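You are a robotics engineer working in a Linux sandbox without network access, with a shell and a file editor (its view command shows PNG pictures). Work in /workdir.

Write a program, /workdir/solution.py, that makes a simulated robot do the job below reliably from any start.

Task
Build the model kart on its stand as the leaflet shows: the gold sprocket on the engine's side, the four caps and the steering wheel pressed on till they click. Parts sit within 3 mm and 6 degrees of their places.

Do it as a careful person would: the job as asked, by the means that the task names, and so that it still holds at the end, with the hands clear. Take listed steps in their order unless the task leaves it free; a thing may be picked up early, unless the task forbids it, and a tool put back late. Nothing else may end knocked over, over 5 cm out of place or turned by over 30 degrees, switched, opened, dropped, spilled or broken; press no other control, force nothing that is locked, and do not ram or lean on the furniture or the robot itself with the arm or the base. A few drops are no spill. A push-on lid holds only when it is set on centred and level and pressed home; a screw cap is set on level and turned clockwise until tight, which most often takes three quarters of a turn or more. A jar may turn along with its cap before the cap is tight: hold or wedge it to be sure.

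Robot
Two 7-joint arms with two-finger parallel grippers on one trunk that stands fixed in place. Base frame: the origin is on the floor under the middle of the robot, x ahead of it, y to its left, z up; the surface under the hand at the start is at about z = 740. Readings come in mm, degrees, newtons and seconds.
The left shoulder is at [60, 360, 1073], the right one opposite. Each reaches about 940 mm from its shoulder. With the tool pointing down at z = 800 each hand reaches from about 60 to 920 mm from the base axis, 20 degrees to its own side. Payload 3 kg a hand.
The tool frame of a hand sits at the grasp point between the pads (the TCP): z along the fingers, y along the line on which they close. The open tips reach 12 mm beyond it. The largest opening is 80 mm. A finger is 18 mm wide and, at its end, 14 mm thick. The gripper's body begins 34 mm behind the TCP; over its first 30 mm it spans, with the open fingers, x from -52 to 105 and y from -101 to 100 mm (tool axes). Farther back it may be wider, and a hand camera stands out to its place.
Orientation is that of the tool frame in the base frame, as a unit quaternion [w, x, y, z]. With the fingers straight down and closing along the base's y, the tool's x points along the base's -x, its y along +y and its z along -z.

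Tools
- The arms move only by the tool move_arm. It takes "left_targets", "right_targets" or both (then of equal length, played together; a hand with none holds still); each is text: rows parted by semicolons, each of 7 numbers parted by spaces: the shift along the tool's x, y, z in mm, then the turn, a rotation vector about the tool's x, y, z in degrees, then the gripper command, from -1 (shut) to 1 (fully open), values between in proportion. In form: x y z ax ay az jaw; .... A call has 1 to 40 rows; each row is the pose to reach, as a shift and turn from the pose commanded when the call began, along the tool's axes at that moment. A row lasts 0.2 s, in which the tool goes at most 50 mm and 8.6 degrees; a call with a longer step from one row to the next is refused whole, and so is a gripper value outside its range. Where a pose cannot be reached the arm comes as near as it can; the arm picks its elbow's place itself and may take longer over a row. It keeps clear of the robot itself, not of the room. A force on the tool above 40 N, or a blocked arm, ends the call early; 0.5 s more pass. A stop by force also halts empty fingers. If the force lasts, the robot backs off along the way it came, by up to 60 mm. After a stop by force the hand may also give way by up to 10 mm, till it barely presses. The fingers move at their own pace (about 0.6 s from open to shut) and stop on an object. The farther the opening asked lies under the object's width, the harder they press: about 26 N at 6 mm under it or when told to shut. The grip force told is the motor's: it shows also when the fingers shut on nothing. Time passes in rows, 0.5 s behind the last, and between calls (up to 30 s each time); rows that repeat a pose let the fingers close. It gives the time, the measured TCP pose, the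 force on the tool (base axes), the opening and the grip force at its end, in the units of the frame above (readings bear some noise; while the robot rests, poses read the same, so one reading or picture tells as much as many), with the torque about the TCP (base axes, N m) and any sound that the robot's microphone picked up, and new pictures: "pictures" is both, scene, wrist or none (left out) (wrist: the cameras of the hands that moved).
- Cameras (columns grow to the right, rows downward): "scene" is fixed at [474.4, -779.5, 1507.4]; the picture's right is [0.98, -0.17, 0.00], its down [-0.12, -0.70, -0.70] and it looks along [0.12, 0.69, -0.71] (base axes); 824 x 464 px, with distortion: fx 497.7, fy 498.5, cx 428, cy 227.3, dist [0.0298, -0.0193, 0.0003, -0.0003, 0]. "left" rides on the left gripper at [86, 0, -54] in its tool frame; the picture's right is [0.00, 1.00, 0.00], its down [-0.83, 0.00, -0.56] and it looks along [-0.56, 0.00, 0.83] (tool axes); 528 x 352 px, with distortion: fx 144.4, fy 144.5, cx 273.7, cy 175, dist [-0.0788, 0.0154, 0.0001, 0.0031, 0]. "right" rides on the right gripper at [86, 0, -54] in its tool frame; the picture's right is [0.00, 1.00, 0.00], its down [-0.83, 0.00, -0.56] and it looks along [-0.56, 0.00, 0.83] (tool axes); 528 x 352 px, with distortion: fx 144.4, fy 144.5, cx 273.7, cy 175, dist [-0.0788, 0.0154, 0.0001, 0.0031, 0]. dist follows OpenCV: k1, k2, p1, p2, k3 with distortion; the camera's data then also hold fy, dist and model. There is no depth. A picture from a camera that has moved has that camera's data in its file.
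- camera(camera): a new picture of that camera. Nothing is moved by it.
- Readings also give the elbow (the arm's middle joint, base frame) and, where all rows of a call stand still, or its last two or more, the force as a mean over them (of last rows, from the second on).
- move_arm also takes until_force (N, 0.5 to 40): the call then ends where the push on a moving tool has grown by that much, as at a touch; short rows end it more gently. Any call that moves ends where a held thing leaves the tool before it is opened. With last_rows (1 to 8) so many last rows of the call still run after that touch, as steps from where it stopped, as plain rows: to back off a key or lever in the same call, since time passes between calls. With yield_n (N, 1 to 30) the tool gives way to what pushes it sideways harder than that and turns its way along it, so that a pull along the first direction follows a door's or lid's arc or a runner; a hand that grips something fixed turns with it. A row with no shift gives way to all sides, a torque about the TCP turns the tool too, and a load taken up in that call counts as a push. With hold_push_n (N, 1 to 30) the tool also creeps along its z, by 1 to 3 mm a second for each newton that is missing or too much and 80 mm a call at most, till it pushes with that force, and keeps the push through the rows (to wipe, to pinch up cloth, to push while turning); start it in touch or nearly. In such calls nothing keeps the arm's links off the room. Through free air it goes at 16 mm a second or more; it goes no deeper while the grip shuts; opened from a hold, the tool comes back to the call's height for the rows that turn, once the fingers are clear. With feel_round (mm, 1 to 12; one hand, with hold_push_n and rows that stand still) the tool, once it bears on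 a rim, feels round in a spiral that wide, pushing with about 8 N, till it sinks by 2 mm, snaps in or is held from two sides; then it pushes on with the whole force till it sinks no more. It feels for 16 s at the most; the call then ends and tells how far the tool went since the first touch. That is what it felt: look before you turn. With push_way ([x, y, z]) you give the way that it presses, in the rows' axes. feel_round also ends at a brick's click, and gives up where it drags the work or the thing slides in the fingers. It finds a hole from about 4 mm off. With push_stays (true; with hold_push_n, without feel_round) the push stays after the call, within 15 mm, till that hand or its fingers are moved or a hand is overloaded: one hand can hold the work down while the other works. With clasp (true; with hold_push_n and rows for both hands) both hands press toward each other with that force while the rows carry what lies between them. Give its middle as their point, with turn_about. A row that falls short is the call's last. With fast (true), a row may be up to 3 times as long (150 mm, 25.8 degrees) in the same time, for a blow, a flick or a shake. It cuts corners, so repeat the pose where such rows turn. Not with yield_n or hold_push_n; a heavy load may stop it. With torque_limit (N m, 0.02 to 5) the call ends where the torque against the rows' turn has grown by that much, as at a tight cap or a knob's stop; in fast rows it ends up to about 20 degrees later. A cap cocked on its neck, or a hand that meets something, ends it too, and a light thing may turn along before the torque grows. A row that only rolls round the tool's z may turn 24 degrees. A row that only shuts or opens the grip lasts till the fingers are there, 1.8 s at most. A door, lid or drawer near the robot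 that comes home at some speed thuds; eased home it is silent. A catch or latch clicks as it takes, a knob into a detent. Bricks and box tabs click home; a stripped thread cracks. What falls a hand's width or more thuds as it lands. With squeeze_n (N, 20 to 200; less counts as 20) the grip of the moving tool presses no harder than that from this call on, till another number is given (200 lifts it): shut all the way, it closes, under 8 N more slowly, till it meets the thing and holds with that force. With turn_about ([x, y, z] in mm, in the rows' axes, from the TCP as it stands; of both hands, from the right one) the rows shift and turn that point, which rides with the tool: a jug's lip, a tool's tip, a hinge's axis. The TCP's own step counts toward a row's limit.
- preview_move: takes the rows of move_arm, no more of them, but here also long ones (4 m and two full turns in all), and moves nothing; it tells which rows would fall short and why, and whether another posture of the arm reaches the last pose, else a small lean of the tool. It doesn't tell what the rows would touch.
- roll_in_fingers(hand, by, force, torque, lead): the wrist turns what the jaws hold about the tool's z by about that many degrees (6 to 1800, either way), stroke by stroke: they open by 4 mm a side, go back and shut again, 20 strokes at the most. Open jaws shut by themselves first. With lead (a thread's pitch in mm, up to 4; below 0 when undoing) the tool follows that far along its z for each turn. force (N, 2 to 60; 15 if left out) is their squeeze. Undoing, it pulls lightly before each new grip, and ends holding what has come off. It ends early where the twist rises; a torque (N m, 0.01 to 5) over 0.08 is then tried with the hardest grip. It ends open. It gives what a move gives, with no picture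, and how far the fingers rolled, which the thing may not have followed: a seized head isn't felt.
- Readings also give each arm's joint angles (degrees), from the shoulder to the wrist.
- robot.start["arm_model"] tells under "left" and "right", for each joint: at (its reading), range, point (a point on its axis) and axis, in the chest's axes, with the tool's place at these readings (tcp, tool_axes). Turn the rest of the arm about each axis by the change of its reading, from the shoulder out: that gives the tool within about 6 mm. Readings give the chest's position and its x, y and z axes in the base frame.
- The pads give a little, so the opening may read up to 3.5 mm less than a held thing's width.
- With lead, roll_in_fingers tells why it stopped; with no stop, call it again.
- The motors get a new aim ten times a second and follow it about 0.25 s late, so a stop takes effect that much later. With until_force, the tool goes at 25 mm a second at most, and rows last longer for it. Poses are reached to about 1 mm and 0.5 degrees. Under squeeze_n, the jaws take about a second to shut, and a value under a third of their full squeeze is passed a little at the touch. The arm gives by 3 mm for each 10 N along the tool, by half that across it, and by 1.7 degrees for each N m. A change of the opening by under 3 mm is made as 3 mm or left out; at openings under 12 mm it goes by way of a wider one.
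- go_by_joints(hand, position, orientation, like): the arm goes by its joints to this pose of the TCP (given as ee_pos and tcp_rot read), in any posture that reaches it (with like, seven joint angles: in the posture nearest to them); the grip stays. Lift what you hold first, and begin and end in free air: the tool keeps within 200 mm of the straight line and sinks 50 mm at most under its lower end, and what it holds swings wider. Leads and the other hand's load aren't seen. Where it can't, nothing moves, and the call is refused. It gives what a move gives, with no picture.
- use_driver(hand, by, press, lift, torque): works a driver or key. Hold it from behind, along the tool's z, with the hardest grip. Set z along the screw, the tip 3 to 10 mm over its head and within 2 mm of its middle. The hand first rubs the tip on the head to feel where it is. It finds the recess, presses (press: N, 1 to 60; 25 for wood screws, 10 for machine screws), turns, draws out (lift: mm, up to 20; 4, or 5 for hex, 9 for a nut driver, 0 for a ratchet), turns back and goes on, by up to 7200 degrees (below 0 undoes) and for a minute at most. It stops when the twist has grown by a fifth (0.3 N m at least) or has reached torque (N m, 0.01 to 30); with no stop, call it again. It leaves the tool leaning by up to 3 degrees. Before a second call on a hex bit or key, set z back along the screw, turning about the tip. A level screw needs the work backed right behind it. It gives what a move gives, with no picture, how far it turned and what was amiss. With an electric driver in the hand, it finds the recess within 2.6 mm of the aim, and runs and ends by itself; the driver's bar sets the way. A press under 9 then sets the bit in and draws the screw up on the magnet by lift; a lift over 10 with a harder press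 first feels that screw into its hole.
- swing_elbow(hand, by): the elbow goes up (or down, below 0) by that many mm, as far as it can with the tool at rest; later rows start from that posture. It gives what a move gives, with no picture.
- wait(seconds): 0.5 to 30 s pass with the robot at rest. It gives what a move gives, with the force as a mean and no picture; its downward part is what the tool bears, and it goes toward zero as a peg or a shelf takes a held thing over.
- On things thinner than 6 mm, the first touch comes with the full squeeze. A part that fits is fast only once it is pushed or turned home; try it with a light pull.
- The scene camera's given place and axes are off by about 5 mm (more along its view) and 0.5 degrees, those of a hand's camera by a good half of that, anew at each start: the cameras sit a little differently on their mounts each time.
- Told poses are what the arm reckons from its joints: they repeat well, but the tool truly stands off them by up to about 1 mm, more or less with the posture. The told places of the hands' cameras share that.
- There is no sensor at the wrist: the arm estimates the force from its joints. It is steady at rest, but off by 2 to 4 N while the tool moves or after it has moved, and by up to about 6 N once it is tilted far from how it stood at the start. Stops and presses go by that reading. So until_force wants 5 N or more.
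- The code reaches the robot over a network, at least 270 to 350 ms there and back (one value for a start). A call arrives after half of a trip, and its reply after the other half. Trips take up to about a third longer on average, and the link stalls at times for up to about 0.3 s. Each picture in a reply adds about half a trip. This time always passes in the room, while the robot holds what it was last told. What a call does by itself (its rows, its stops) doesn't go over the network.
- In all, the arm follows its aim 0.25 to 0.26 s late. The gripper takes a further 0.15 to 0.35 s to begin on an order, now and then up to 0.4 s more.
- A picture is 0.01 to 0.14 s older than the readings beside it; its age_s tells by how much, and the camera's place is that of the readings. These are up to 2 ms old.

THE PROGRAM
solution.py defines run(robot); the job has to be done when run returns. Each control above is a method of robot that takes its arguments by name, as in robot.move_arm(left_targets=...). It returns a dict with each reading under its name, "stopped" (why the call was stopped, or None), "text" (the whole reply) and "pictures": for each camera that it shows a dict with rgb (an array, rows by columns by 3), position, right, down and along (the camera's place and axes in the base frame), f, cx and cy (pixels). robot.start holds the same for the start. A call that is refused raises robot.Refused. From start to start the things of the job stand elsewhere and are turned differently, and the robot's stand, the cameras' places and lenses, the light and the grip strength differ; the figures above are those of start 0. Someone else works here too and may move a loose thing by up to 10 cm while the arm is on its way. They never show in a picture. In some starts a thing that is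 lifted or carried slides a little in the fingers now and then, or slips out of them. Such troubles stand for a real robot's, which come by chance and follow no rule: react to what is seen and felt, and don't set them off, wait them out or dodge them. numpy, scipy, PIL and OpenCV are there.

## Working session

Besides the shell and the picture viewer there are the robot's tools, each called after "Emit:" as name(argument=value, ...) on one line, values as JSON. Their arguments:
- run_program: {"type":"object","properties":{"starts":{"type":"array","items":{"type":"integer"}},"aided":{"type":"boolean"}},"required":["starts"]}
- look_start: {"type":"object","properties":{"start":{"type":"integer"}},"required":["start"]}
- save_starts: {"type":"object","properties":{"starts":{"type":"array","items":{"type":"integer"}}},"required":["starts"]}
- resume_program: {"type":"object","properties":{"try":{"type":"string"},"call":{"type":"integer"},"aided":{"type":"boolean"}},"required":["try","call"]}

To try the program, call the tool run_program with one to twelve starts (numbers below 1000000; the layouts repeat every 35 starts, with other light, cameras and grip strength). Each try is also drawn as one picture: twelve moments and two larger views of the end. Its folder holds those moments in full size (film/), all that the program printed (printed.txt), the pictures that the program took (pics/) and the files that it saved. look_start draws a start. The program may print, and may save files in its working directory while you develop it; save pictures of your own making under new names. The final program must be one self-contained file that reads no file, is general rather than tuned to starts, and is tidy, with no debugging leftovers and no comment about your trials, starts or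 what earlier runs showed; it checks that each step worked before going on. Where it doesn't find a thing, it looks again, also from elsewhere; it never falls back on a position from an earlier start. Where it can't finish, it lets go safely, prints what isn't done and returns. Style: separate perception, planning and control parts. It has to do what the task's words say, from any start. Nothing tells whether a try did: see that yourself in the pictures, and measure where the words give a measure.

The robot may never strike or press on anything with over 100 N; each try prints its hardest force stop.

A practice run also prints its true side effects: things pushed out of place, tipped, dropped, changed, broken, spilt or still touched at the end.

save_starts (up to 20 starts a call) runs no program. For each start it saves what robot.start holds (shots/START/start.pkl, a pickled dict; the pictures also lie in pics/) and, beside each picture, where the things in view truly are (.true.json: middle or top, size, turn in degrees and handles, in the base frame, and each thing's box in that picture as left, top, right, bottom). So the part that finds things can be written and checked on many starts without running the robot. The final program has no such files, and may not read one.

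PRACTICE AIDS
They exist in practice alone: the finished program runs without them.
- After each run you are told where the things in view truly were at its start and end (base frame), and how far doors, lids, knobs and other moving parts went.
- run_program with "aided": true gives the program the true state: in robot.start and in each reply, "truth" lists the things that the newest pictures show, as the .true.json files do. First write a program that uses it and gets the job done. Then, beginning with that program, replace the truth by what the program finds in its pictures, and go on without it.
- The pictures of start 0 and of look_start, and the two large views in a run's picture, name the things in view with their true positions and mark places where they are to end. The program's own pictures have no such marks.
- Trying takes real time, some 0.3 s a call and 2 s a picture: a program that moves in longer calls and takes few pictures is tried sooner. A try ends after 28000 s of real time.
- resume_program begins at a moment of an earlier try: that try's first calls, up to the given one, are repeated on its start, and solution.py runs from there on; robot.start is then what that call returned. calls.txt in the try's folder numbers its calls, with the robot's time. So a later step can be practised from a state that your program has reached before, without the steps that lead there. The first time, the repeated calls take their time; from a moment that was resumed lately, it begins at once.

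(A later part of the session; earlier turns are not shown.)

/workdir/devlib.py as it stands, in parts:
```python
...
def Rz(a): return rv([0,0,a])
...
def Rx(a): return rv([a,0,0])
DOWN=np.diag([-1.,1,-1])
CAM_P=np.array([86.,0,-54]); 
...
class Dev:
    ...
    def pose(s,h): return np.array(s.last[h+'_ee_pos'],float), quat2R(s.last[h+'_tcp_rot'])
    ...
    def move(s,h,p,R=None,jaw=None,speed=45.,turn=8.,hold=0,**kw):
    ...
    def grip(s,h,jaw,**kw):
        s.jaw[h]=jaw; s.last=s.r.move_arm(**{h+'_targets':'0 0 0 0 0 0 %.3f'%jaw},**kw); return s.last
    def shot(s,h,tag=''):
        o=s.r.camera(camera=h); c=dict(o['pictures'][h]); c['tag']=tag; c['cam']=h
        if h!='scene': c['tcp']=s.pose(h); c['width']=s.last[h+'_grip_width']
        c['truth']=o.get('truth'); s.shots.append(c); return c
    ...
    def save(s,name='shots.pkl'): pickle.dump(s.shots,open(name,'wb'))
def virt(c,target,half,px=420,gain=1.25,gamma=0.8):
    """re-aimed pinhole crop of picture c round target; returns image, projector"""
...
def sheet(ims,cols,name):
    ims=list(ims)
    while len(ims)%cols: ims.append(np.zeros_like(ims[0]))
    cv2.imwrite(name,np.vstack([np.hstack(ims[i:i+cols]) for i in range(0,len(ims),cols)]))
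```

View /workdir/v/ch_rear.png

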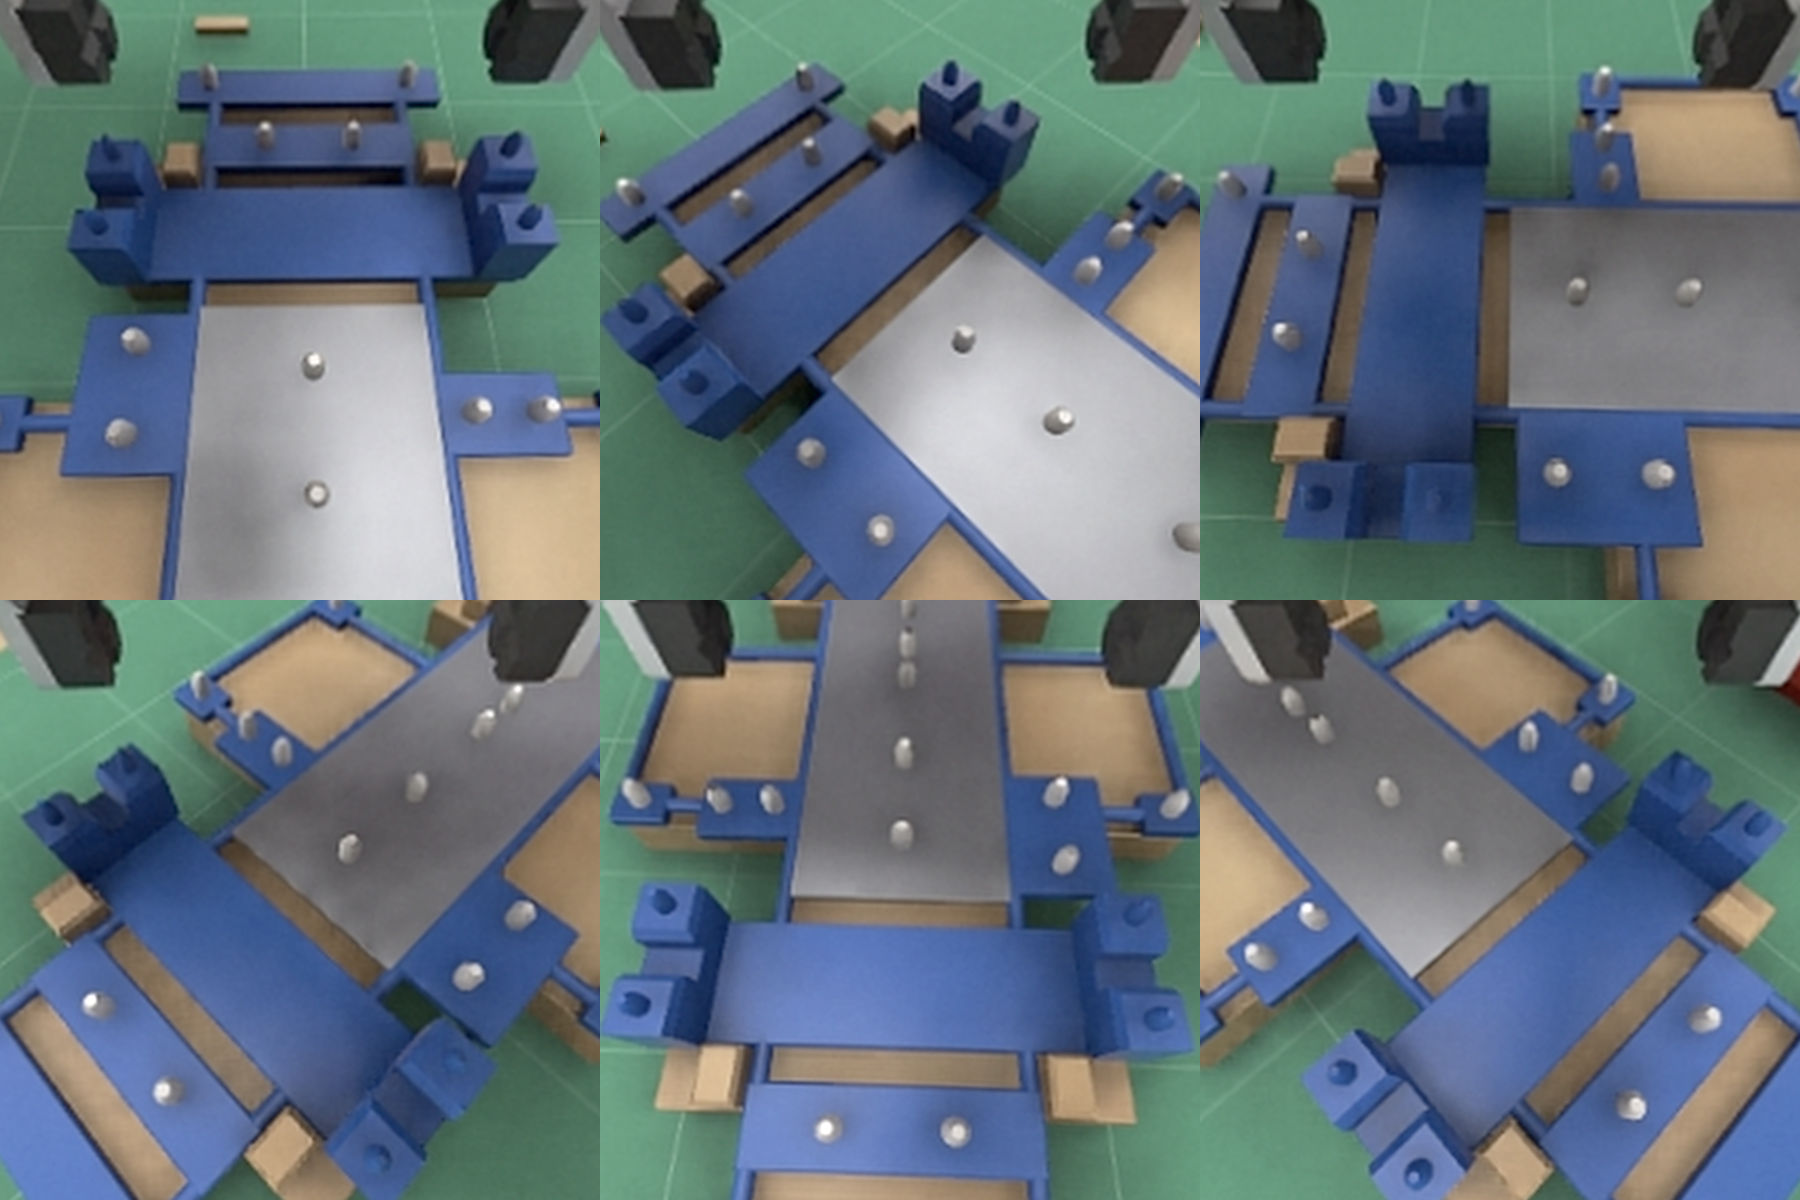

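View /workdir/v/ch_front.png

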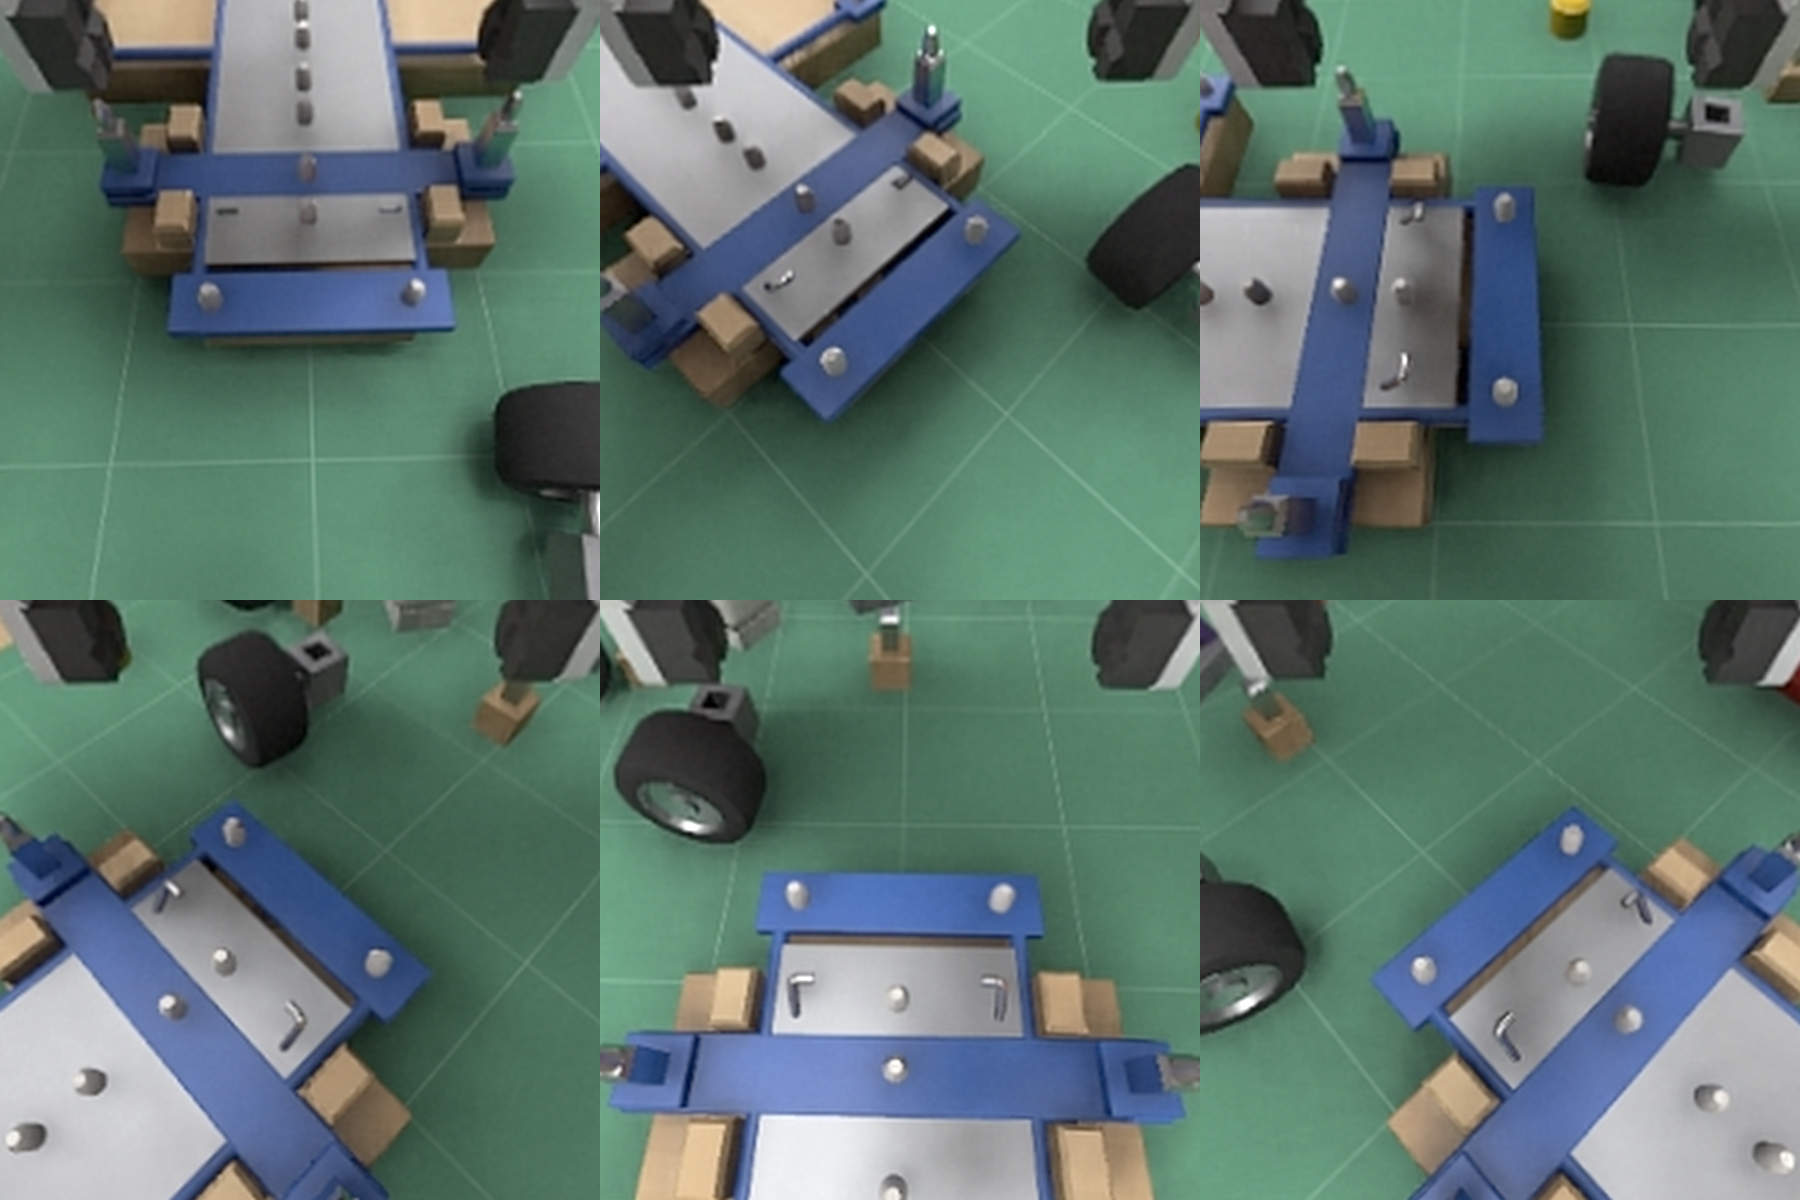

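```bash
cd /workdir; python3 -c "
from devlib import *
S=pickle.load(open('runs/006_start27/shots.pkl','rb'))
def row(n,t,half,idx=(0,1,2,3,4,5,6)):
    L=[c for c in S if c['tag']==n]
    return [virt(L[i],t,half,300)[0] for i in idx]
ix=(0,1,2,3,4,6)
sheet(row('wheel',(500,-181,768),32,ix)+row('tank',(511,-264,766),28,ix)+row('column',(456,-284,776),34,ix)+row('panel',(400,-301,777),36,ix)+row('steer',(321,-315,770),32,ix),6,'v/p1.png')
sheet(row('seat',(561,277,779),48,ix)+row('engine',(501,305,772),34,ix)+row('silencer',(287,337,766),44,ix)+row('radiator',(469,412,765),34,ix)+row('cap',(475,193,756),22,ix),6,'v/p2.png')
sheet(row('pod',(306,68,761),60,ix)+row('nose',(431,-475,756),75,ix)+row('bumper',(495,365,764),95,ix)+row('kcap',(321,-371,756),18,ix),6,'v/p3.png')
"

```

```text
(no output)
```

View /workdir/v/p1.png

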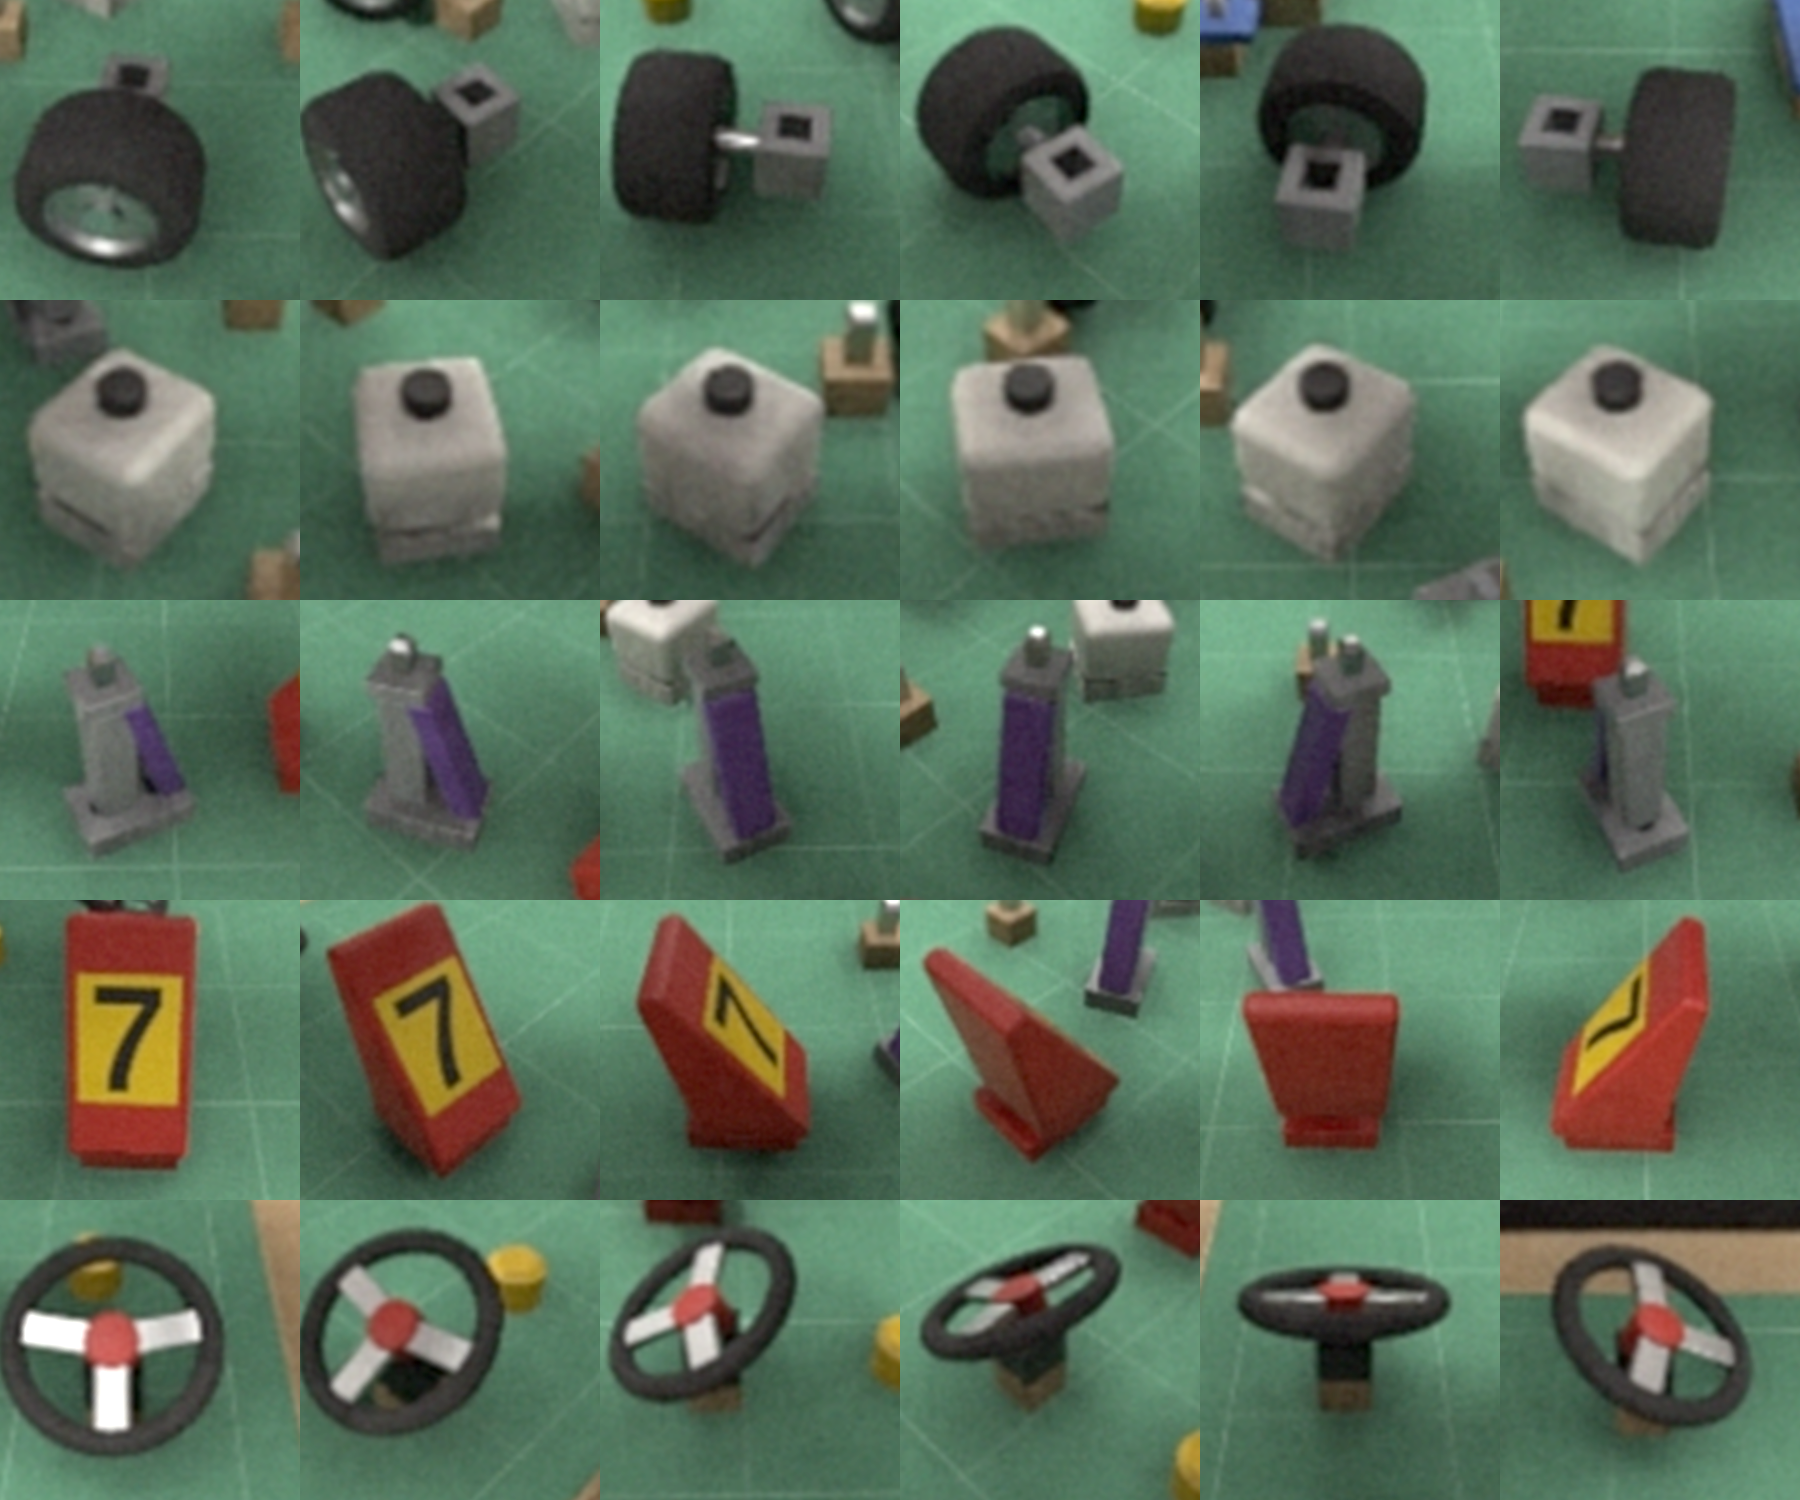

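View /workdir/v/p2.png

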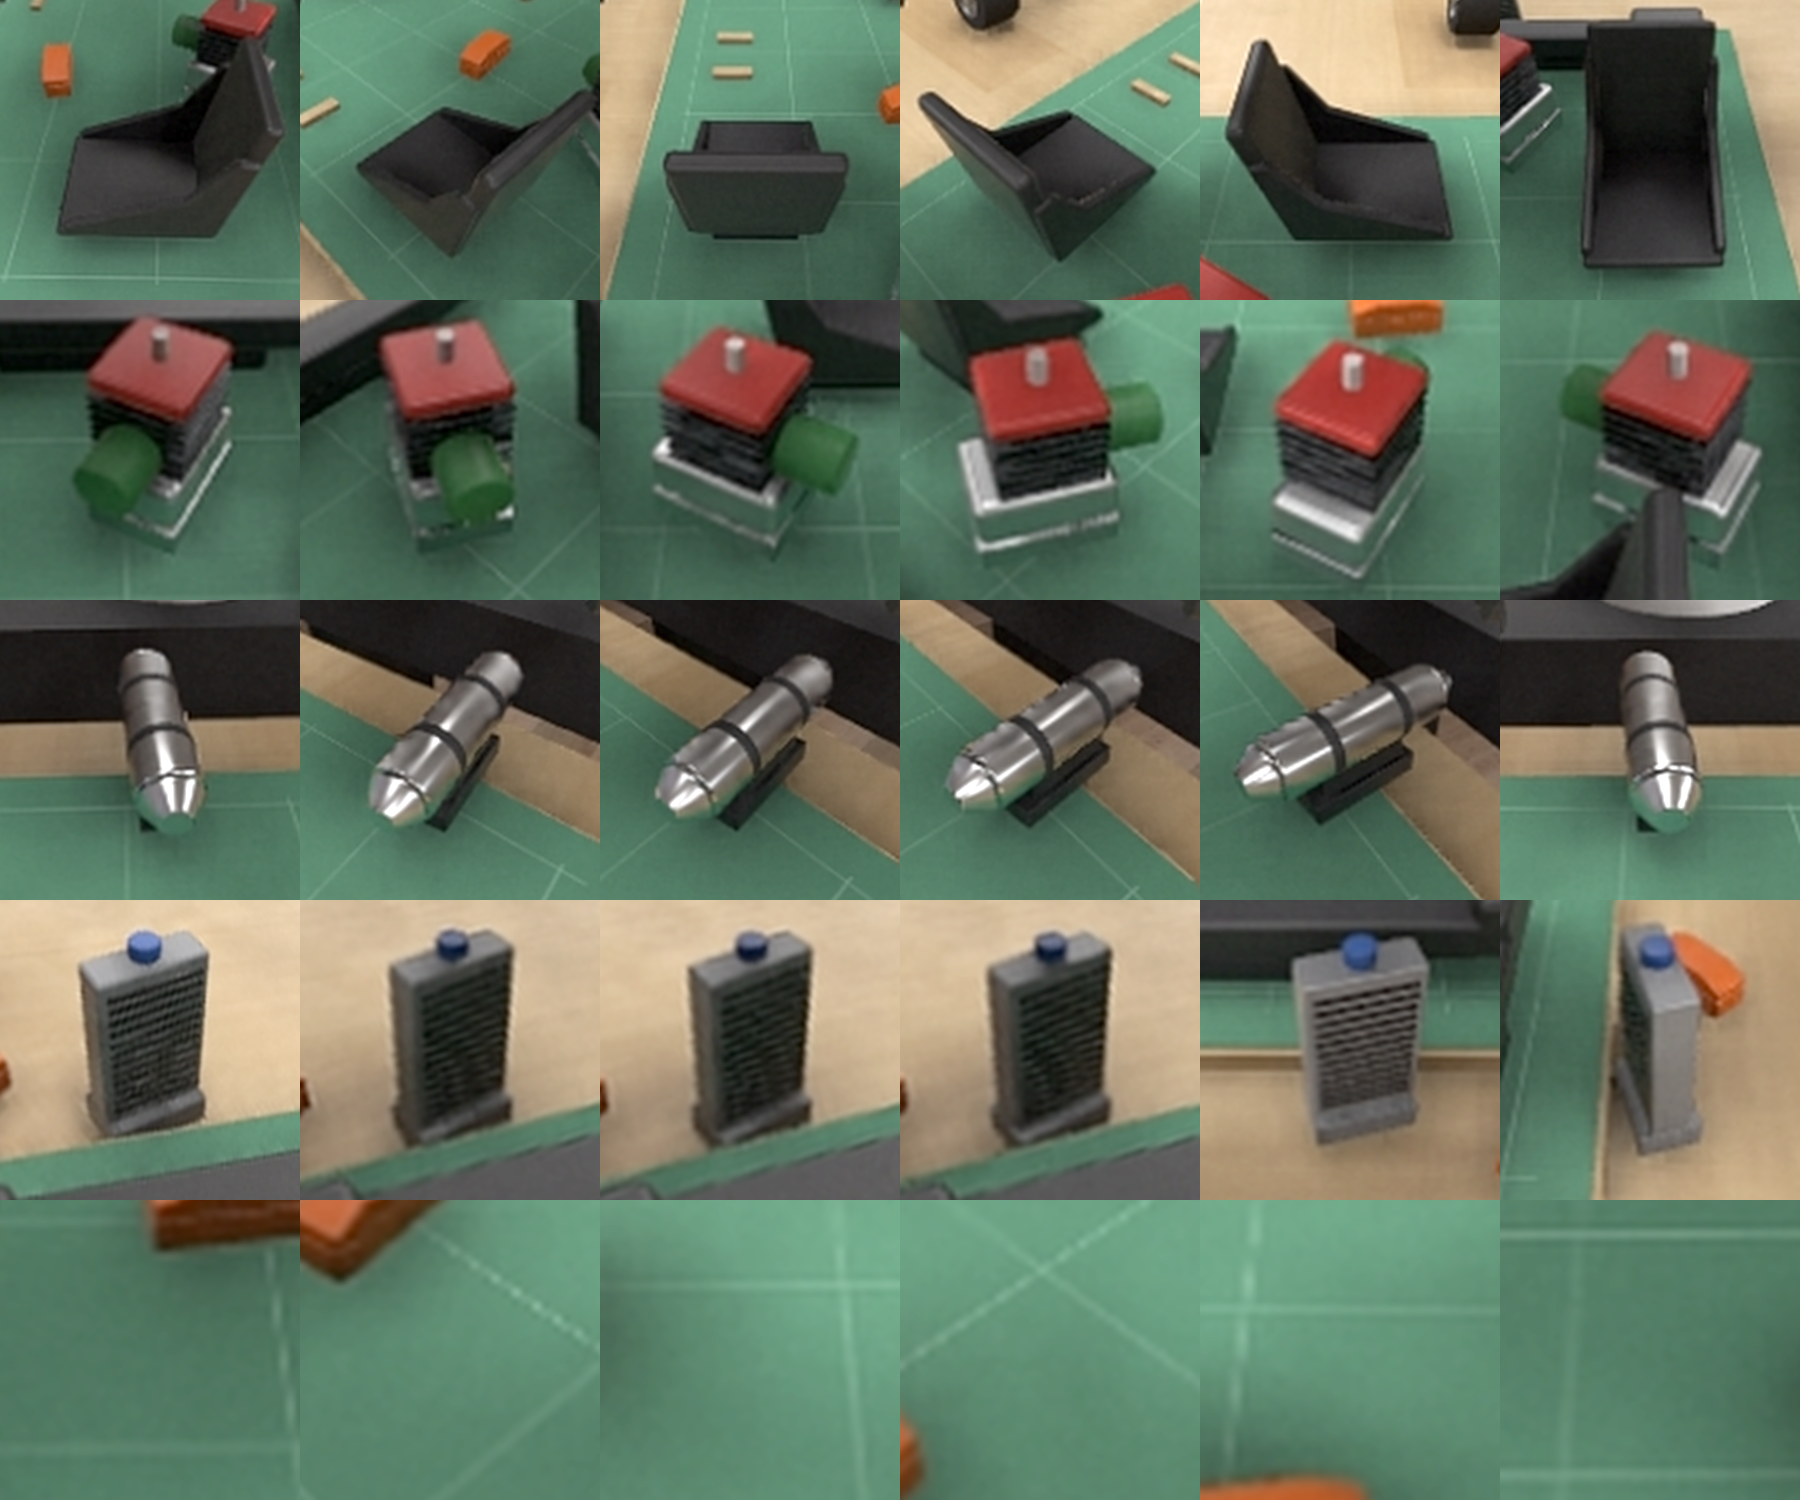

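View /workdir/v/p3.png

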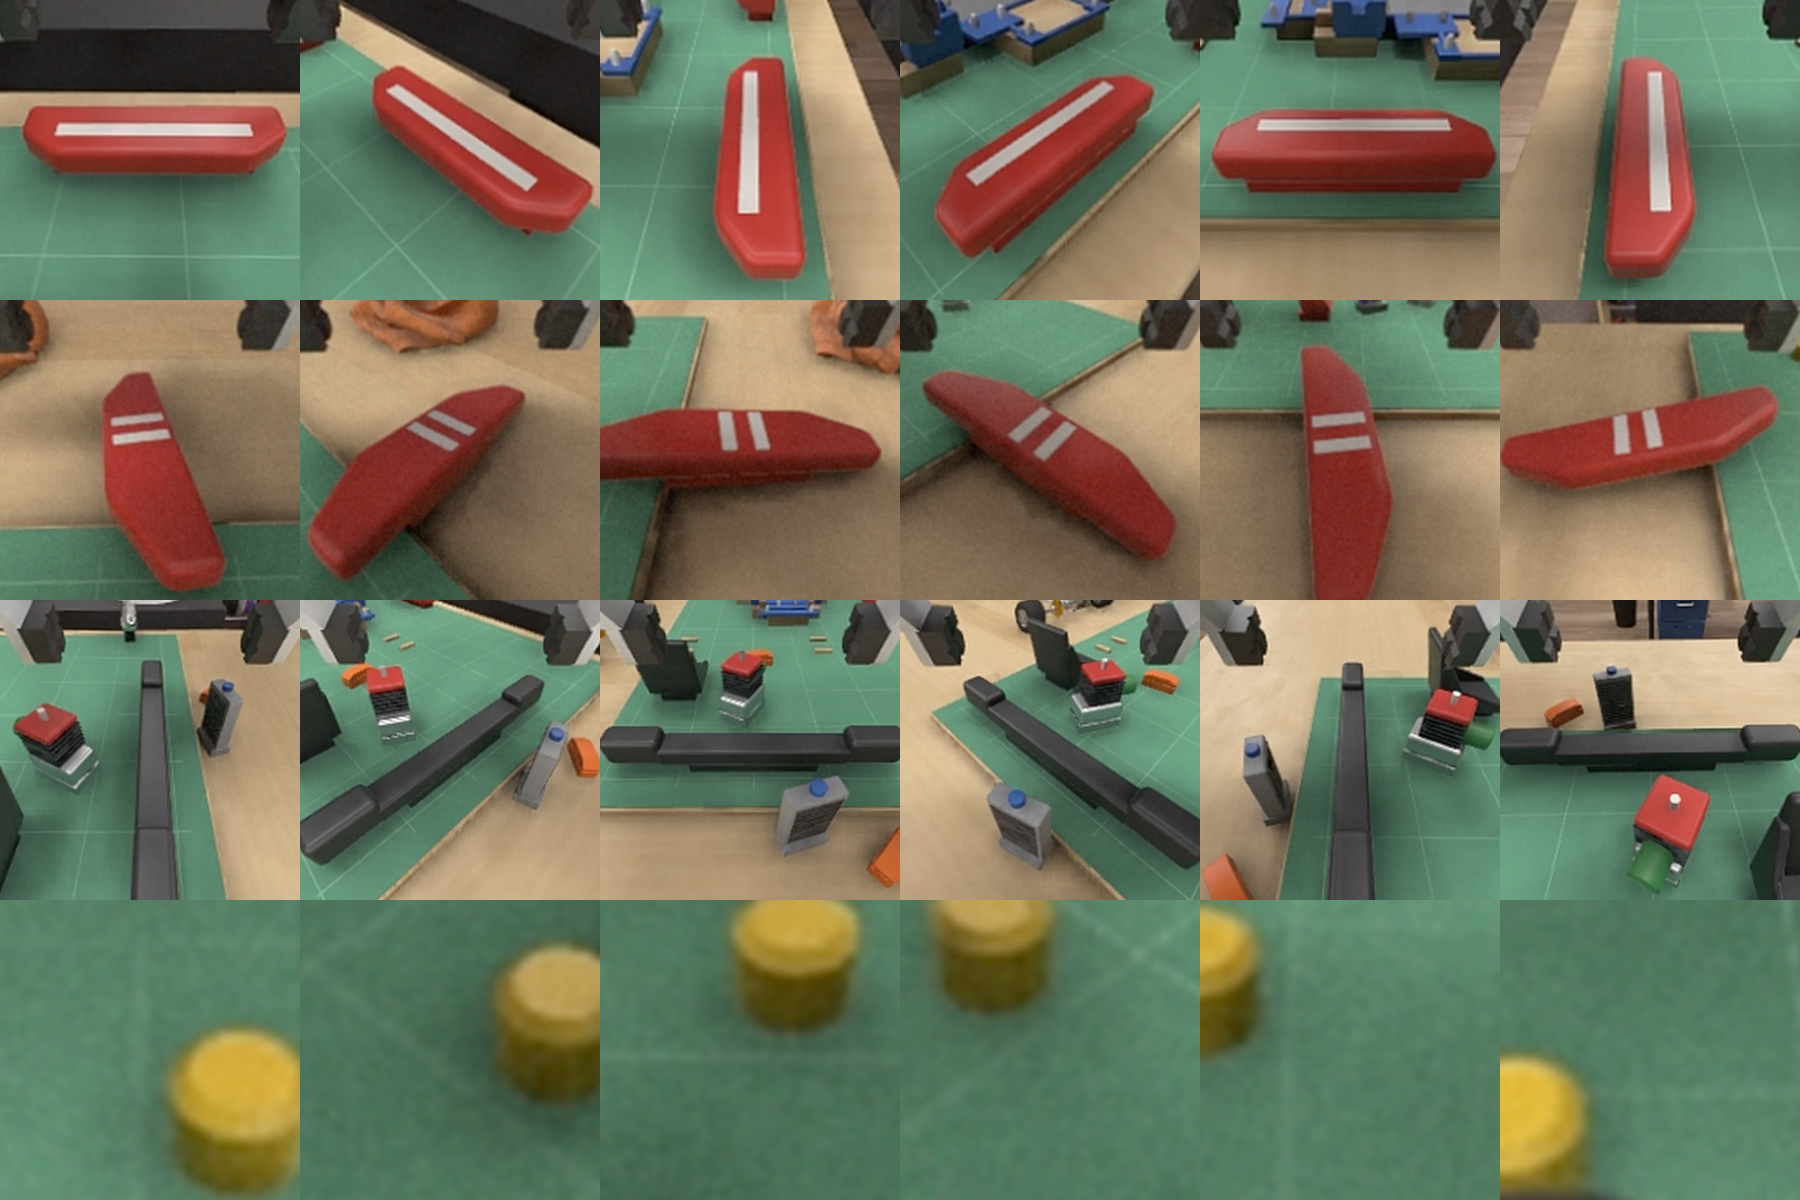

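```bash
cd /workdir; cat > solution.py <<'EOF'
import sys, os, time
sys.path.insert(0,'/workdir')
from devlib import *
def run(robot):
    D=Dev(robot); t0=time.time()
    T=robot.start['truth']
    s23=abs(T[0]['centre'][0]-593)<5
    # name, centre, yaw of closing axis, tcp z, open width, radius, below tcp
    if s23:
        L=[('left',[('seat',(661,377),0,775,70,40,25),('engine',(606,385),24,786,45,25,36),('silencer',(431,441),-150,772,40,38,22),('bumper',(692,446),94,768,40,95,18),('axle',(593,285),90,776,30,95,26),('pod',(406,168),0,769,50,52,19),('cap',(363,263),195,754.5,30,16,14)]),
           ('right',[('wheel',(678,-151),-75,772,60,25,22),('tank',(539,-188),163,772,45,18,22),('column',(597,-285),142,790,35,18,40),('panel',(493,-242),267,784,50,22,34),('kcap',(686,-233),0,764,35,10,14),('steer',(421,-215),0,781,66,25,20)])]
    else:
        L=[('left',[('radiator',(567,240),-96,794,35,18,44)]),('right',[('nose',(645,-471),110,757,55,68,17)])]
    for h,parts in L:
        o='right' if h=='left' else 'left'; sg=1 if h=='left' else -1
        Ro=Rx(90*sg)@Rz(-90*sg)@DOWN; cam=np.array([520,-40*sg,1080.])
        D.move(h,[500,350*sg,1000],DOWN); D.move(o,[500,-300*sg,1050],Rz(-90*sg)@DOWN)
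        D.move(o,cam-Ro@CAM_P,Ro); print(D.last[o+'_joint angles'])
        for n,c,ax,z,w,rad,below in parts:
            yaw=(ax-90+90)%180-90; R=Rz(yaw)@DOWN
            D.move(h,[c[0],c[1],900],R,jaw=w/40-1); D.move(h,[c[0],c[1],z+45],R,hold=1); D.shot(h,n+'_pre')
            D.move(h,[c[0],c[1],z],R,speed=15,hold=1)
            D.grip(h,-1); print(n,D.last[h+'_grip_width'],D.last[h+'_grasp_force'],D.last[h+'_wrist_force'])
            D.move(h,[c[0],c[1],900],R); D.shot(h,n+'_held')
            D.move(h,[520,200*sg,1090],Rz(-90*sg)@DOWN)
            for pitch,yw,dist in ((90,-90,rad+45),(90,-45,rad+45),(90,0,rad+45),(90,90,rad+45),(45,90,rad*.8+45+below*.7),(45,0,rad*.8+45+below*.7),(0,0,max(45,rad*.8)+below)):
                Rh=Rx(-(90-pitch)*sg)@Rz(yw*sg)@DOWN
                D.move(h,cam+[0,dist*sg,3 if pitch else -8],Rh,hold=1); cc=D.shot(o,n); cc['holder']=D.pose(h); cc['grasp']=(np.array([c[0],c[1],z]),R)
            D.move(h,[520,200*sg,1090],DOWN)
            D.move(h,[c[0],c[1],900],R); D.move(h,[c[0],c[1],z+20],R); D.move(h,[c[0],c[1],z+.5],R,speed=10); D.grip(h,w/40-1); D.move(h,[c[0],c[1],900],R)
        D.move(h,[500,350*sg,1000],DOWN); D.move(o,[500,-300*sg,1050],Rz(-90*sg)@DOWN); D.move(o,[500,-350*sg,1000],DOWN)
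    print(D.last['text'])
    D.save()
EOF
```

```text
(no output)
```

Emit:
run_program(starts=[23,25], aided=true)

```text
start 23: the program ran to its end; ended at 667 s after 376 calls; force stops 12, the hardest at 58 N; side effects: none; picture: runs/007_start23/film.png
truly, at the start (base frame, mm): kart rear axle middle [593.0, 285.0, 770.0], turned -90.0 degrees; kart front wheel middle [678.0, -151.0, 768.0], turned -75.0 degrees; side pod middle [406.0, 168.0, 761.0], turned -90.0 degrees; kart front wheel middle [575.0, -139.0, 768.0], turned -81.0 degrees; side pod middle [405.0, -8.0, 761.0], turned -90.0 degrees; kart seat middle [661.0, 377.0, 779.0], turned -90.0 degrees; kart engine middle [606.0, 385.0, 772.0], turned -66.0 degrees; kart radiator middle [425.0, 544.0, 753.0], turned -166.0 degrees; kart silencer middle [431.0, 441.0, 766.0], turned -150.0 degrees; steering column middle [597.0, -285.0, 776.0], turned 52.0 degrees; kart fuel tank middle [539.0, -188.0, 766.0], turned 73.0 degrees; number panel middle [493.0, -242.0, 777.0], turned 177.0 degrees; nose cone middle [550.0, -367.0, 752.0], turned -107.0 degrees; kart rear bumper middle [692.0, 446.0, 764.0], turned 94.0 degrees; axle cap middle [363.0, 263.0, 747.0], turned 105.0 degrees; kingpin cap middle [686.0, -233.0, 756.0], turned -128.0 degrees
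truly, at the end (base frame, mm): kart rear axle middle [593.0, 286.0, 770.0], turned -90.0 degrees; kart front wheel middle [675.0, -152.0, 768.0], turned -76.0 degrees; side pod middle [406.0, 166.0, 761.0], turned -90.0 degrees; kart front wheel middle [575.0, -139.0, 768.0], turned -81.0 degrees; side pod middle [405.0, -8.0, 761.0], turned -90.0 degrees; kart seat middle [592.0, 255.0, 779.0], turned -9.0 degrees; kart engine middle [607.0, 386.0, 772.0], turned -66.0 degrees; kart radiator middle [425.0, 544.0, 753.0], turned -166.0 degrees; kart silencer middle [446.0, 369.0, 766.0], turned -144.0 degrees; steering column middle [596.0, -285.0, 776.0], turned 52.0 degrees; kart fuel tank middle [538.0, -188.0, 766.0], turned 73.0 degrees; number panel middle [492.0, -242.0, 777.0], turned 177.0 degrees; nose cone middle [550.0, -368.0, 752.0], turned -106.0 degrees; kart rear bumper middle [692.0, 446.0, 764.0], turned 94.0 degrees; axle cap middle [363.0, 264.0, 747.0], turned 105.0 degrees; kingpin cap middle [686.0, -235.0, 756.0], turned -128.0 degrees
.2]
move left [593 285 796] err 2.2 0.3 None [4.1, 26.5, 3.6, 128.6, -3.7, 25.1, 10.7]
move left [593.  285.  776.5] err 12.0 0.3 stopped in row 3 (left hand): the force on the tool passed its limit at 40 N (the readings are from after the stop); the commanded pose is now the measured one [3.9, 28.0, 3.6, 128.2, -3.8, 24.1, 10.4]
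move left [593 285 900] err 7.2 0.3 None [3.6, 13.4, 5.1, 129.6, -1.8, 37.2, 9.9]
pod 26.4 36.0 [0.9, 1.8, 2.0]
move left [363.  263.  754.5] err 7.6 0.6 stopped in row 4 (left hand): the force on the tool passed its limit at 40 N (the readings are from after the stop); the commanded pose is now the measured one [-9.6, 17.8, 12.2, 160.4, -66.6, 4.4, -6.3]
cap 10.7 35.4 [0.2, 2.6, 1.1]
move left [363. 263. 755.] err 7.3 0.4 stopped in row 2 (left hand): the force on the tool passed its limit at 40 N (the readings are from after the stop); the commanded pose is now the measured one [24.1, 15.5, 1.0, 165.8, 27.1, -1.2, -77.0]
move left [520. -14. 994.] err 2.5 0.0 None [31.1, 17.2, -9.5, 130.8, 110.3, 80.8, 31.2]
[31.1, 17.2, -9.5, 130.8, 110.3, 80.8, 31.2]
wheel 34.5 36.2 [-0.2, -0.5, 0.0]
tank 23.5 35.8 [-0.8, -0.2, 0.2]
column 11.3 36.1 [0.2, -0.9, -0.1]
panel 27.5 35.8 [-0.6, -0.6, -0.9]
kcap 14.2 35.9 [1.0, -0.8, -1.1]
move right [ 686 -233  900] err 2.6 0.5 None [73.1, 81.6, -88.3, 101.2, 82.5, 86.6, 62.1]
steer 42.3 36.1 [3.5, 1.3, 1.3]
move right [ 520 -200 1090] err 140.7 118.8 None [108.7, 98.6, -106.8, 141.7, 82.1, 107.7, 118.3]
move right [ 520.  -30. 1083.] err 225.3 118.4 None [108.7, 98.6, -106.8, 141.7, 82.1, 107.6, 118.8]
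move right [ 520.  -30. 1083.] err 225.4 163.4 None [108.5, 98.5, -106.9, 141.6, 82.0, 107.7, 118.6]
time: 667.1
left_ee_pos: [499.7, 350.2, 1000.4]
left_tcp_rot: [0.0, 0.002, 1.0, 0.0]
left_wrist_force: [1.9, -0.2, 0.3]
left_wrist_torque: [0.0, -0.01, -0.05]
left_grip_width: 29.9
left_grasp_force: 0.1
left_joint angles: [24.1, -14.1, -22.8, 144.3, -7.1, 48.9, 6.5]
left_elbow: [70.2, 390.0, 1397.9]
right_ee_pos: [500.6, -349.5, 1000.0]
right_tcp_rot: [0.001, -0.003, 1.0, -0.001]
right_wrist_force: [1.0, 0.3, -1.5]
right_wrist_torque: [-0.08, 0.27, -0.11]
right_grip_width: 66.4
right_grasp_force: 0.0
right_joint angles: [98.1, 60.9, -105.9, 139.2, 59.3, 77.6, -42.3]
right_elbow: [101.1, -86.9, 1247.1]
left joints allow a turn about the tool's z of: [250.0, -110.0]
chest position: [0.1, -0.2, 1073.0]
chest axes: [[1.0, 0.0, 0.0], [0.0, 1.0, 0.0], [0.0, 0.0, 1.0]]
stops so far: 12, the hardest at 58 N

start 25: the program ran to its end; ended at 125 s after 68 calls; force stops 1, the hardest at 40 N; side effects: none; picture: runs/007_start25/film.png
truly, at the start (base frame, mm): kart rear axle middle [693.0, 185.0, 770.0], turned -90.0 degrees; kart front wheel middle [750.0, -235.0, 769.0], turned -90.0 degrees; side pod middle [506.0, 68.0, 761.0], turned -90.0 degrees; kart front wheel middle [784.0, -181.0, 768.0], turned -9.0 degrees; side pod middle [506.0, -108.0, 761.0], turned -90.0 degrees; kart seat middle [792.0, 36.0, 779.0], turned -112.0 degrees; kart engine middle [658.0, 264.0, 772.0], turned -133.0 degrees; kart radiator middle [567.0, 240.0, 775.0], turned -96.0 degrees; kart silencer middle [579.0, 425.0, 748.0], turned 85.0 degrees; steering column middle [663.0, -287.0, 776.0], turned -39.0 degrees; kart fuel tank middle [758.0, -119.0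, 766.0], turned 126.0 degrees; number panel middle [669.0, -185.0, 777.0], turned -93.0 degrees; nose cone middle [645.0, -471.0, 751.0], turned 110.0 degrees; kart rear bumper middle [763.0, 340.0, 764.0], turned -35.0 degrees; axle cap middle [520.0, 297.0, 756.0], turned -110.0 degrees; kingpin cap middle [707.0, -210.0, 756.0], turned 177.0 degrees
truly, at the end (base frame, mm): kart rear axle middle [693.0, 185.0, 770.0], turned -90.0 degrees; kart front wheel middle [750.0, -235.0, 769.0], turned -90.0 degrees; side pod middle [506.0, 68.0, 761.0], turned -90.0 degrees; kart front wheel middle [784.0, -181.0, 768.0], turned -9.0 degrees; side pod middle [506.0, -108.0, 761.0], turned -90.0 degrees; kart seat middle [792.0, 36.0, 779.0], turned -112.0 degrees; kart engine middle [658.0, 264.0, 772.0], turned -133.0 degrees; kart radiator middle [567.0, 240.0, 775.0], turned -96.0 degrees; kart silencer middle [579.0, 425.0, 748.0], turned 85.0 degrees; steering column middle [663.0, -287.0, 776.0], turned -39.0 degrees; kart fuel tank middle [758.0, -119.0, 766.0], turned 126.0 degrees; number panel middle [669.0, -184.0, 777.0], turned -93.0 degrees; nose cone middle [646.0, -471.0, 751.0], turned 110.0 degrees; kart rear bumper middle [763.0, 340.0, 764.0], turned -35.0 degrees; axle cap middle [520.0, 297.0, 756.0], turned -110.0 degrees; kingpin cap middle [707.0, -210.0, 756.0], turned 177.0 degrees
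[22.9, 17.0, -1.1, 130.6, 108.6, 78.8, 30.7]
radiator 9.5 31.9 [1.3, -1.0, -0.2]
[81.5, 33.6, -62.7, 132.8, 125.7, 100.9, 40.1]
move right [ 645 -471  757] err 5.3 0.4 stopped in row 5 (right hand): the force on the tool passed its limit at 40 N (the readings are from after the stop); the commanded pose is now the measured one [3.2, 38.7, -13.2, 114.6, 17.8, 28.8, -42.9]
nose 32.1 31.9 [-0.2, 0.8, -0.1]
move right [ 645.  -471.   757.5] err 4.2 0.5 None [-144.3, -53.7, 132.7, 110.5, 58.8, 44.4, -66.9]
move right [ 645 -471  900] err 5.1 0.5 None [-133.2, -42.3, 117.5, 114.0, 46.8, 54.3, -59.9]
time: 125.3
left_ee_pos: [499.6, 349.8, 999.4]
left_tcp_rot: [-0.003, 0.0, 1.0, 0.001]
left_wrist_force: [1.4, -0.3, 0.3]
left_wrist_torque: [0.15, -0.1, 0.08]
left_grip_width: 34.6
left_grasp_force: 0.0
left_joint angles: [109.3, 36.5, -110.7, 141.7, 39.7, 60.1, -28.5]
left_elbow: [77.9, 179.0, 1345.0]
right_ee_pos: [500.1, -348.8, 999.2]
right_tcp_rot: [0.004, -0.001, 1.0, -0.001]
right_wrist_force: [-1.3, 3.1, -0.2]
right_wrist_torque: [-0.37, -0.29, -0.11]
right_grip_width: 55.3
right_grasp_force: 0.1
right_joint angles: [-72.0, -39.6, 70.4, 141.8, 43.0, 61.3, -30.7]
right_elbow: [77.9, -165.0, 1334.1]
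left joints allow a turn about the tool's z of: [200.0, -160.0]
chest position: [-0.0, -0.0, 1073.1]
chest axes: [[1.0, 0.0, 0.0], [0.0, 1.0, 0.0], [0.0, 0.0, 1.0]]
stops so far: 1, the hardest at 40 N
```

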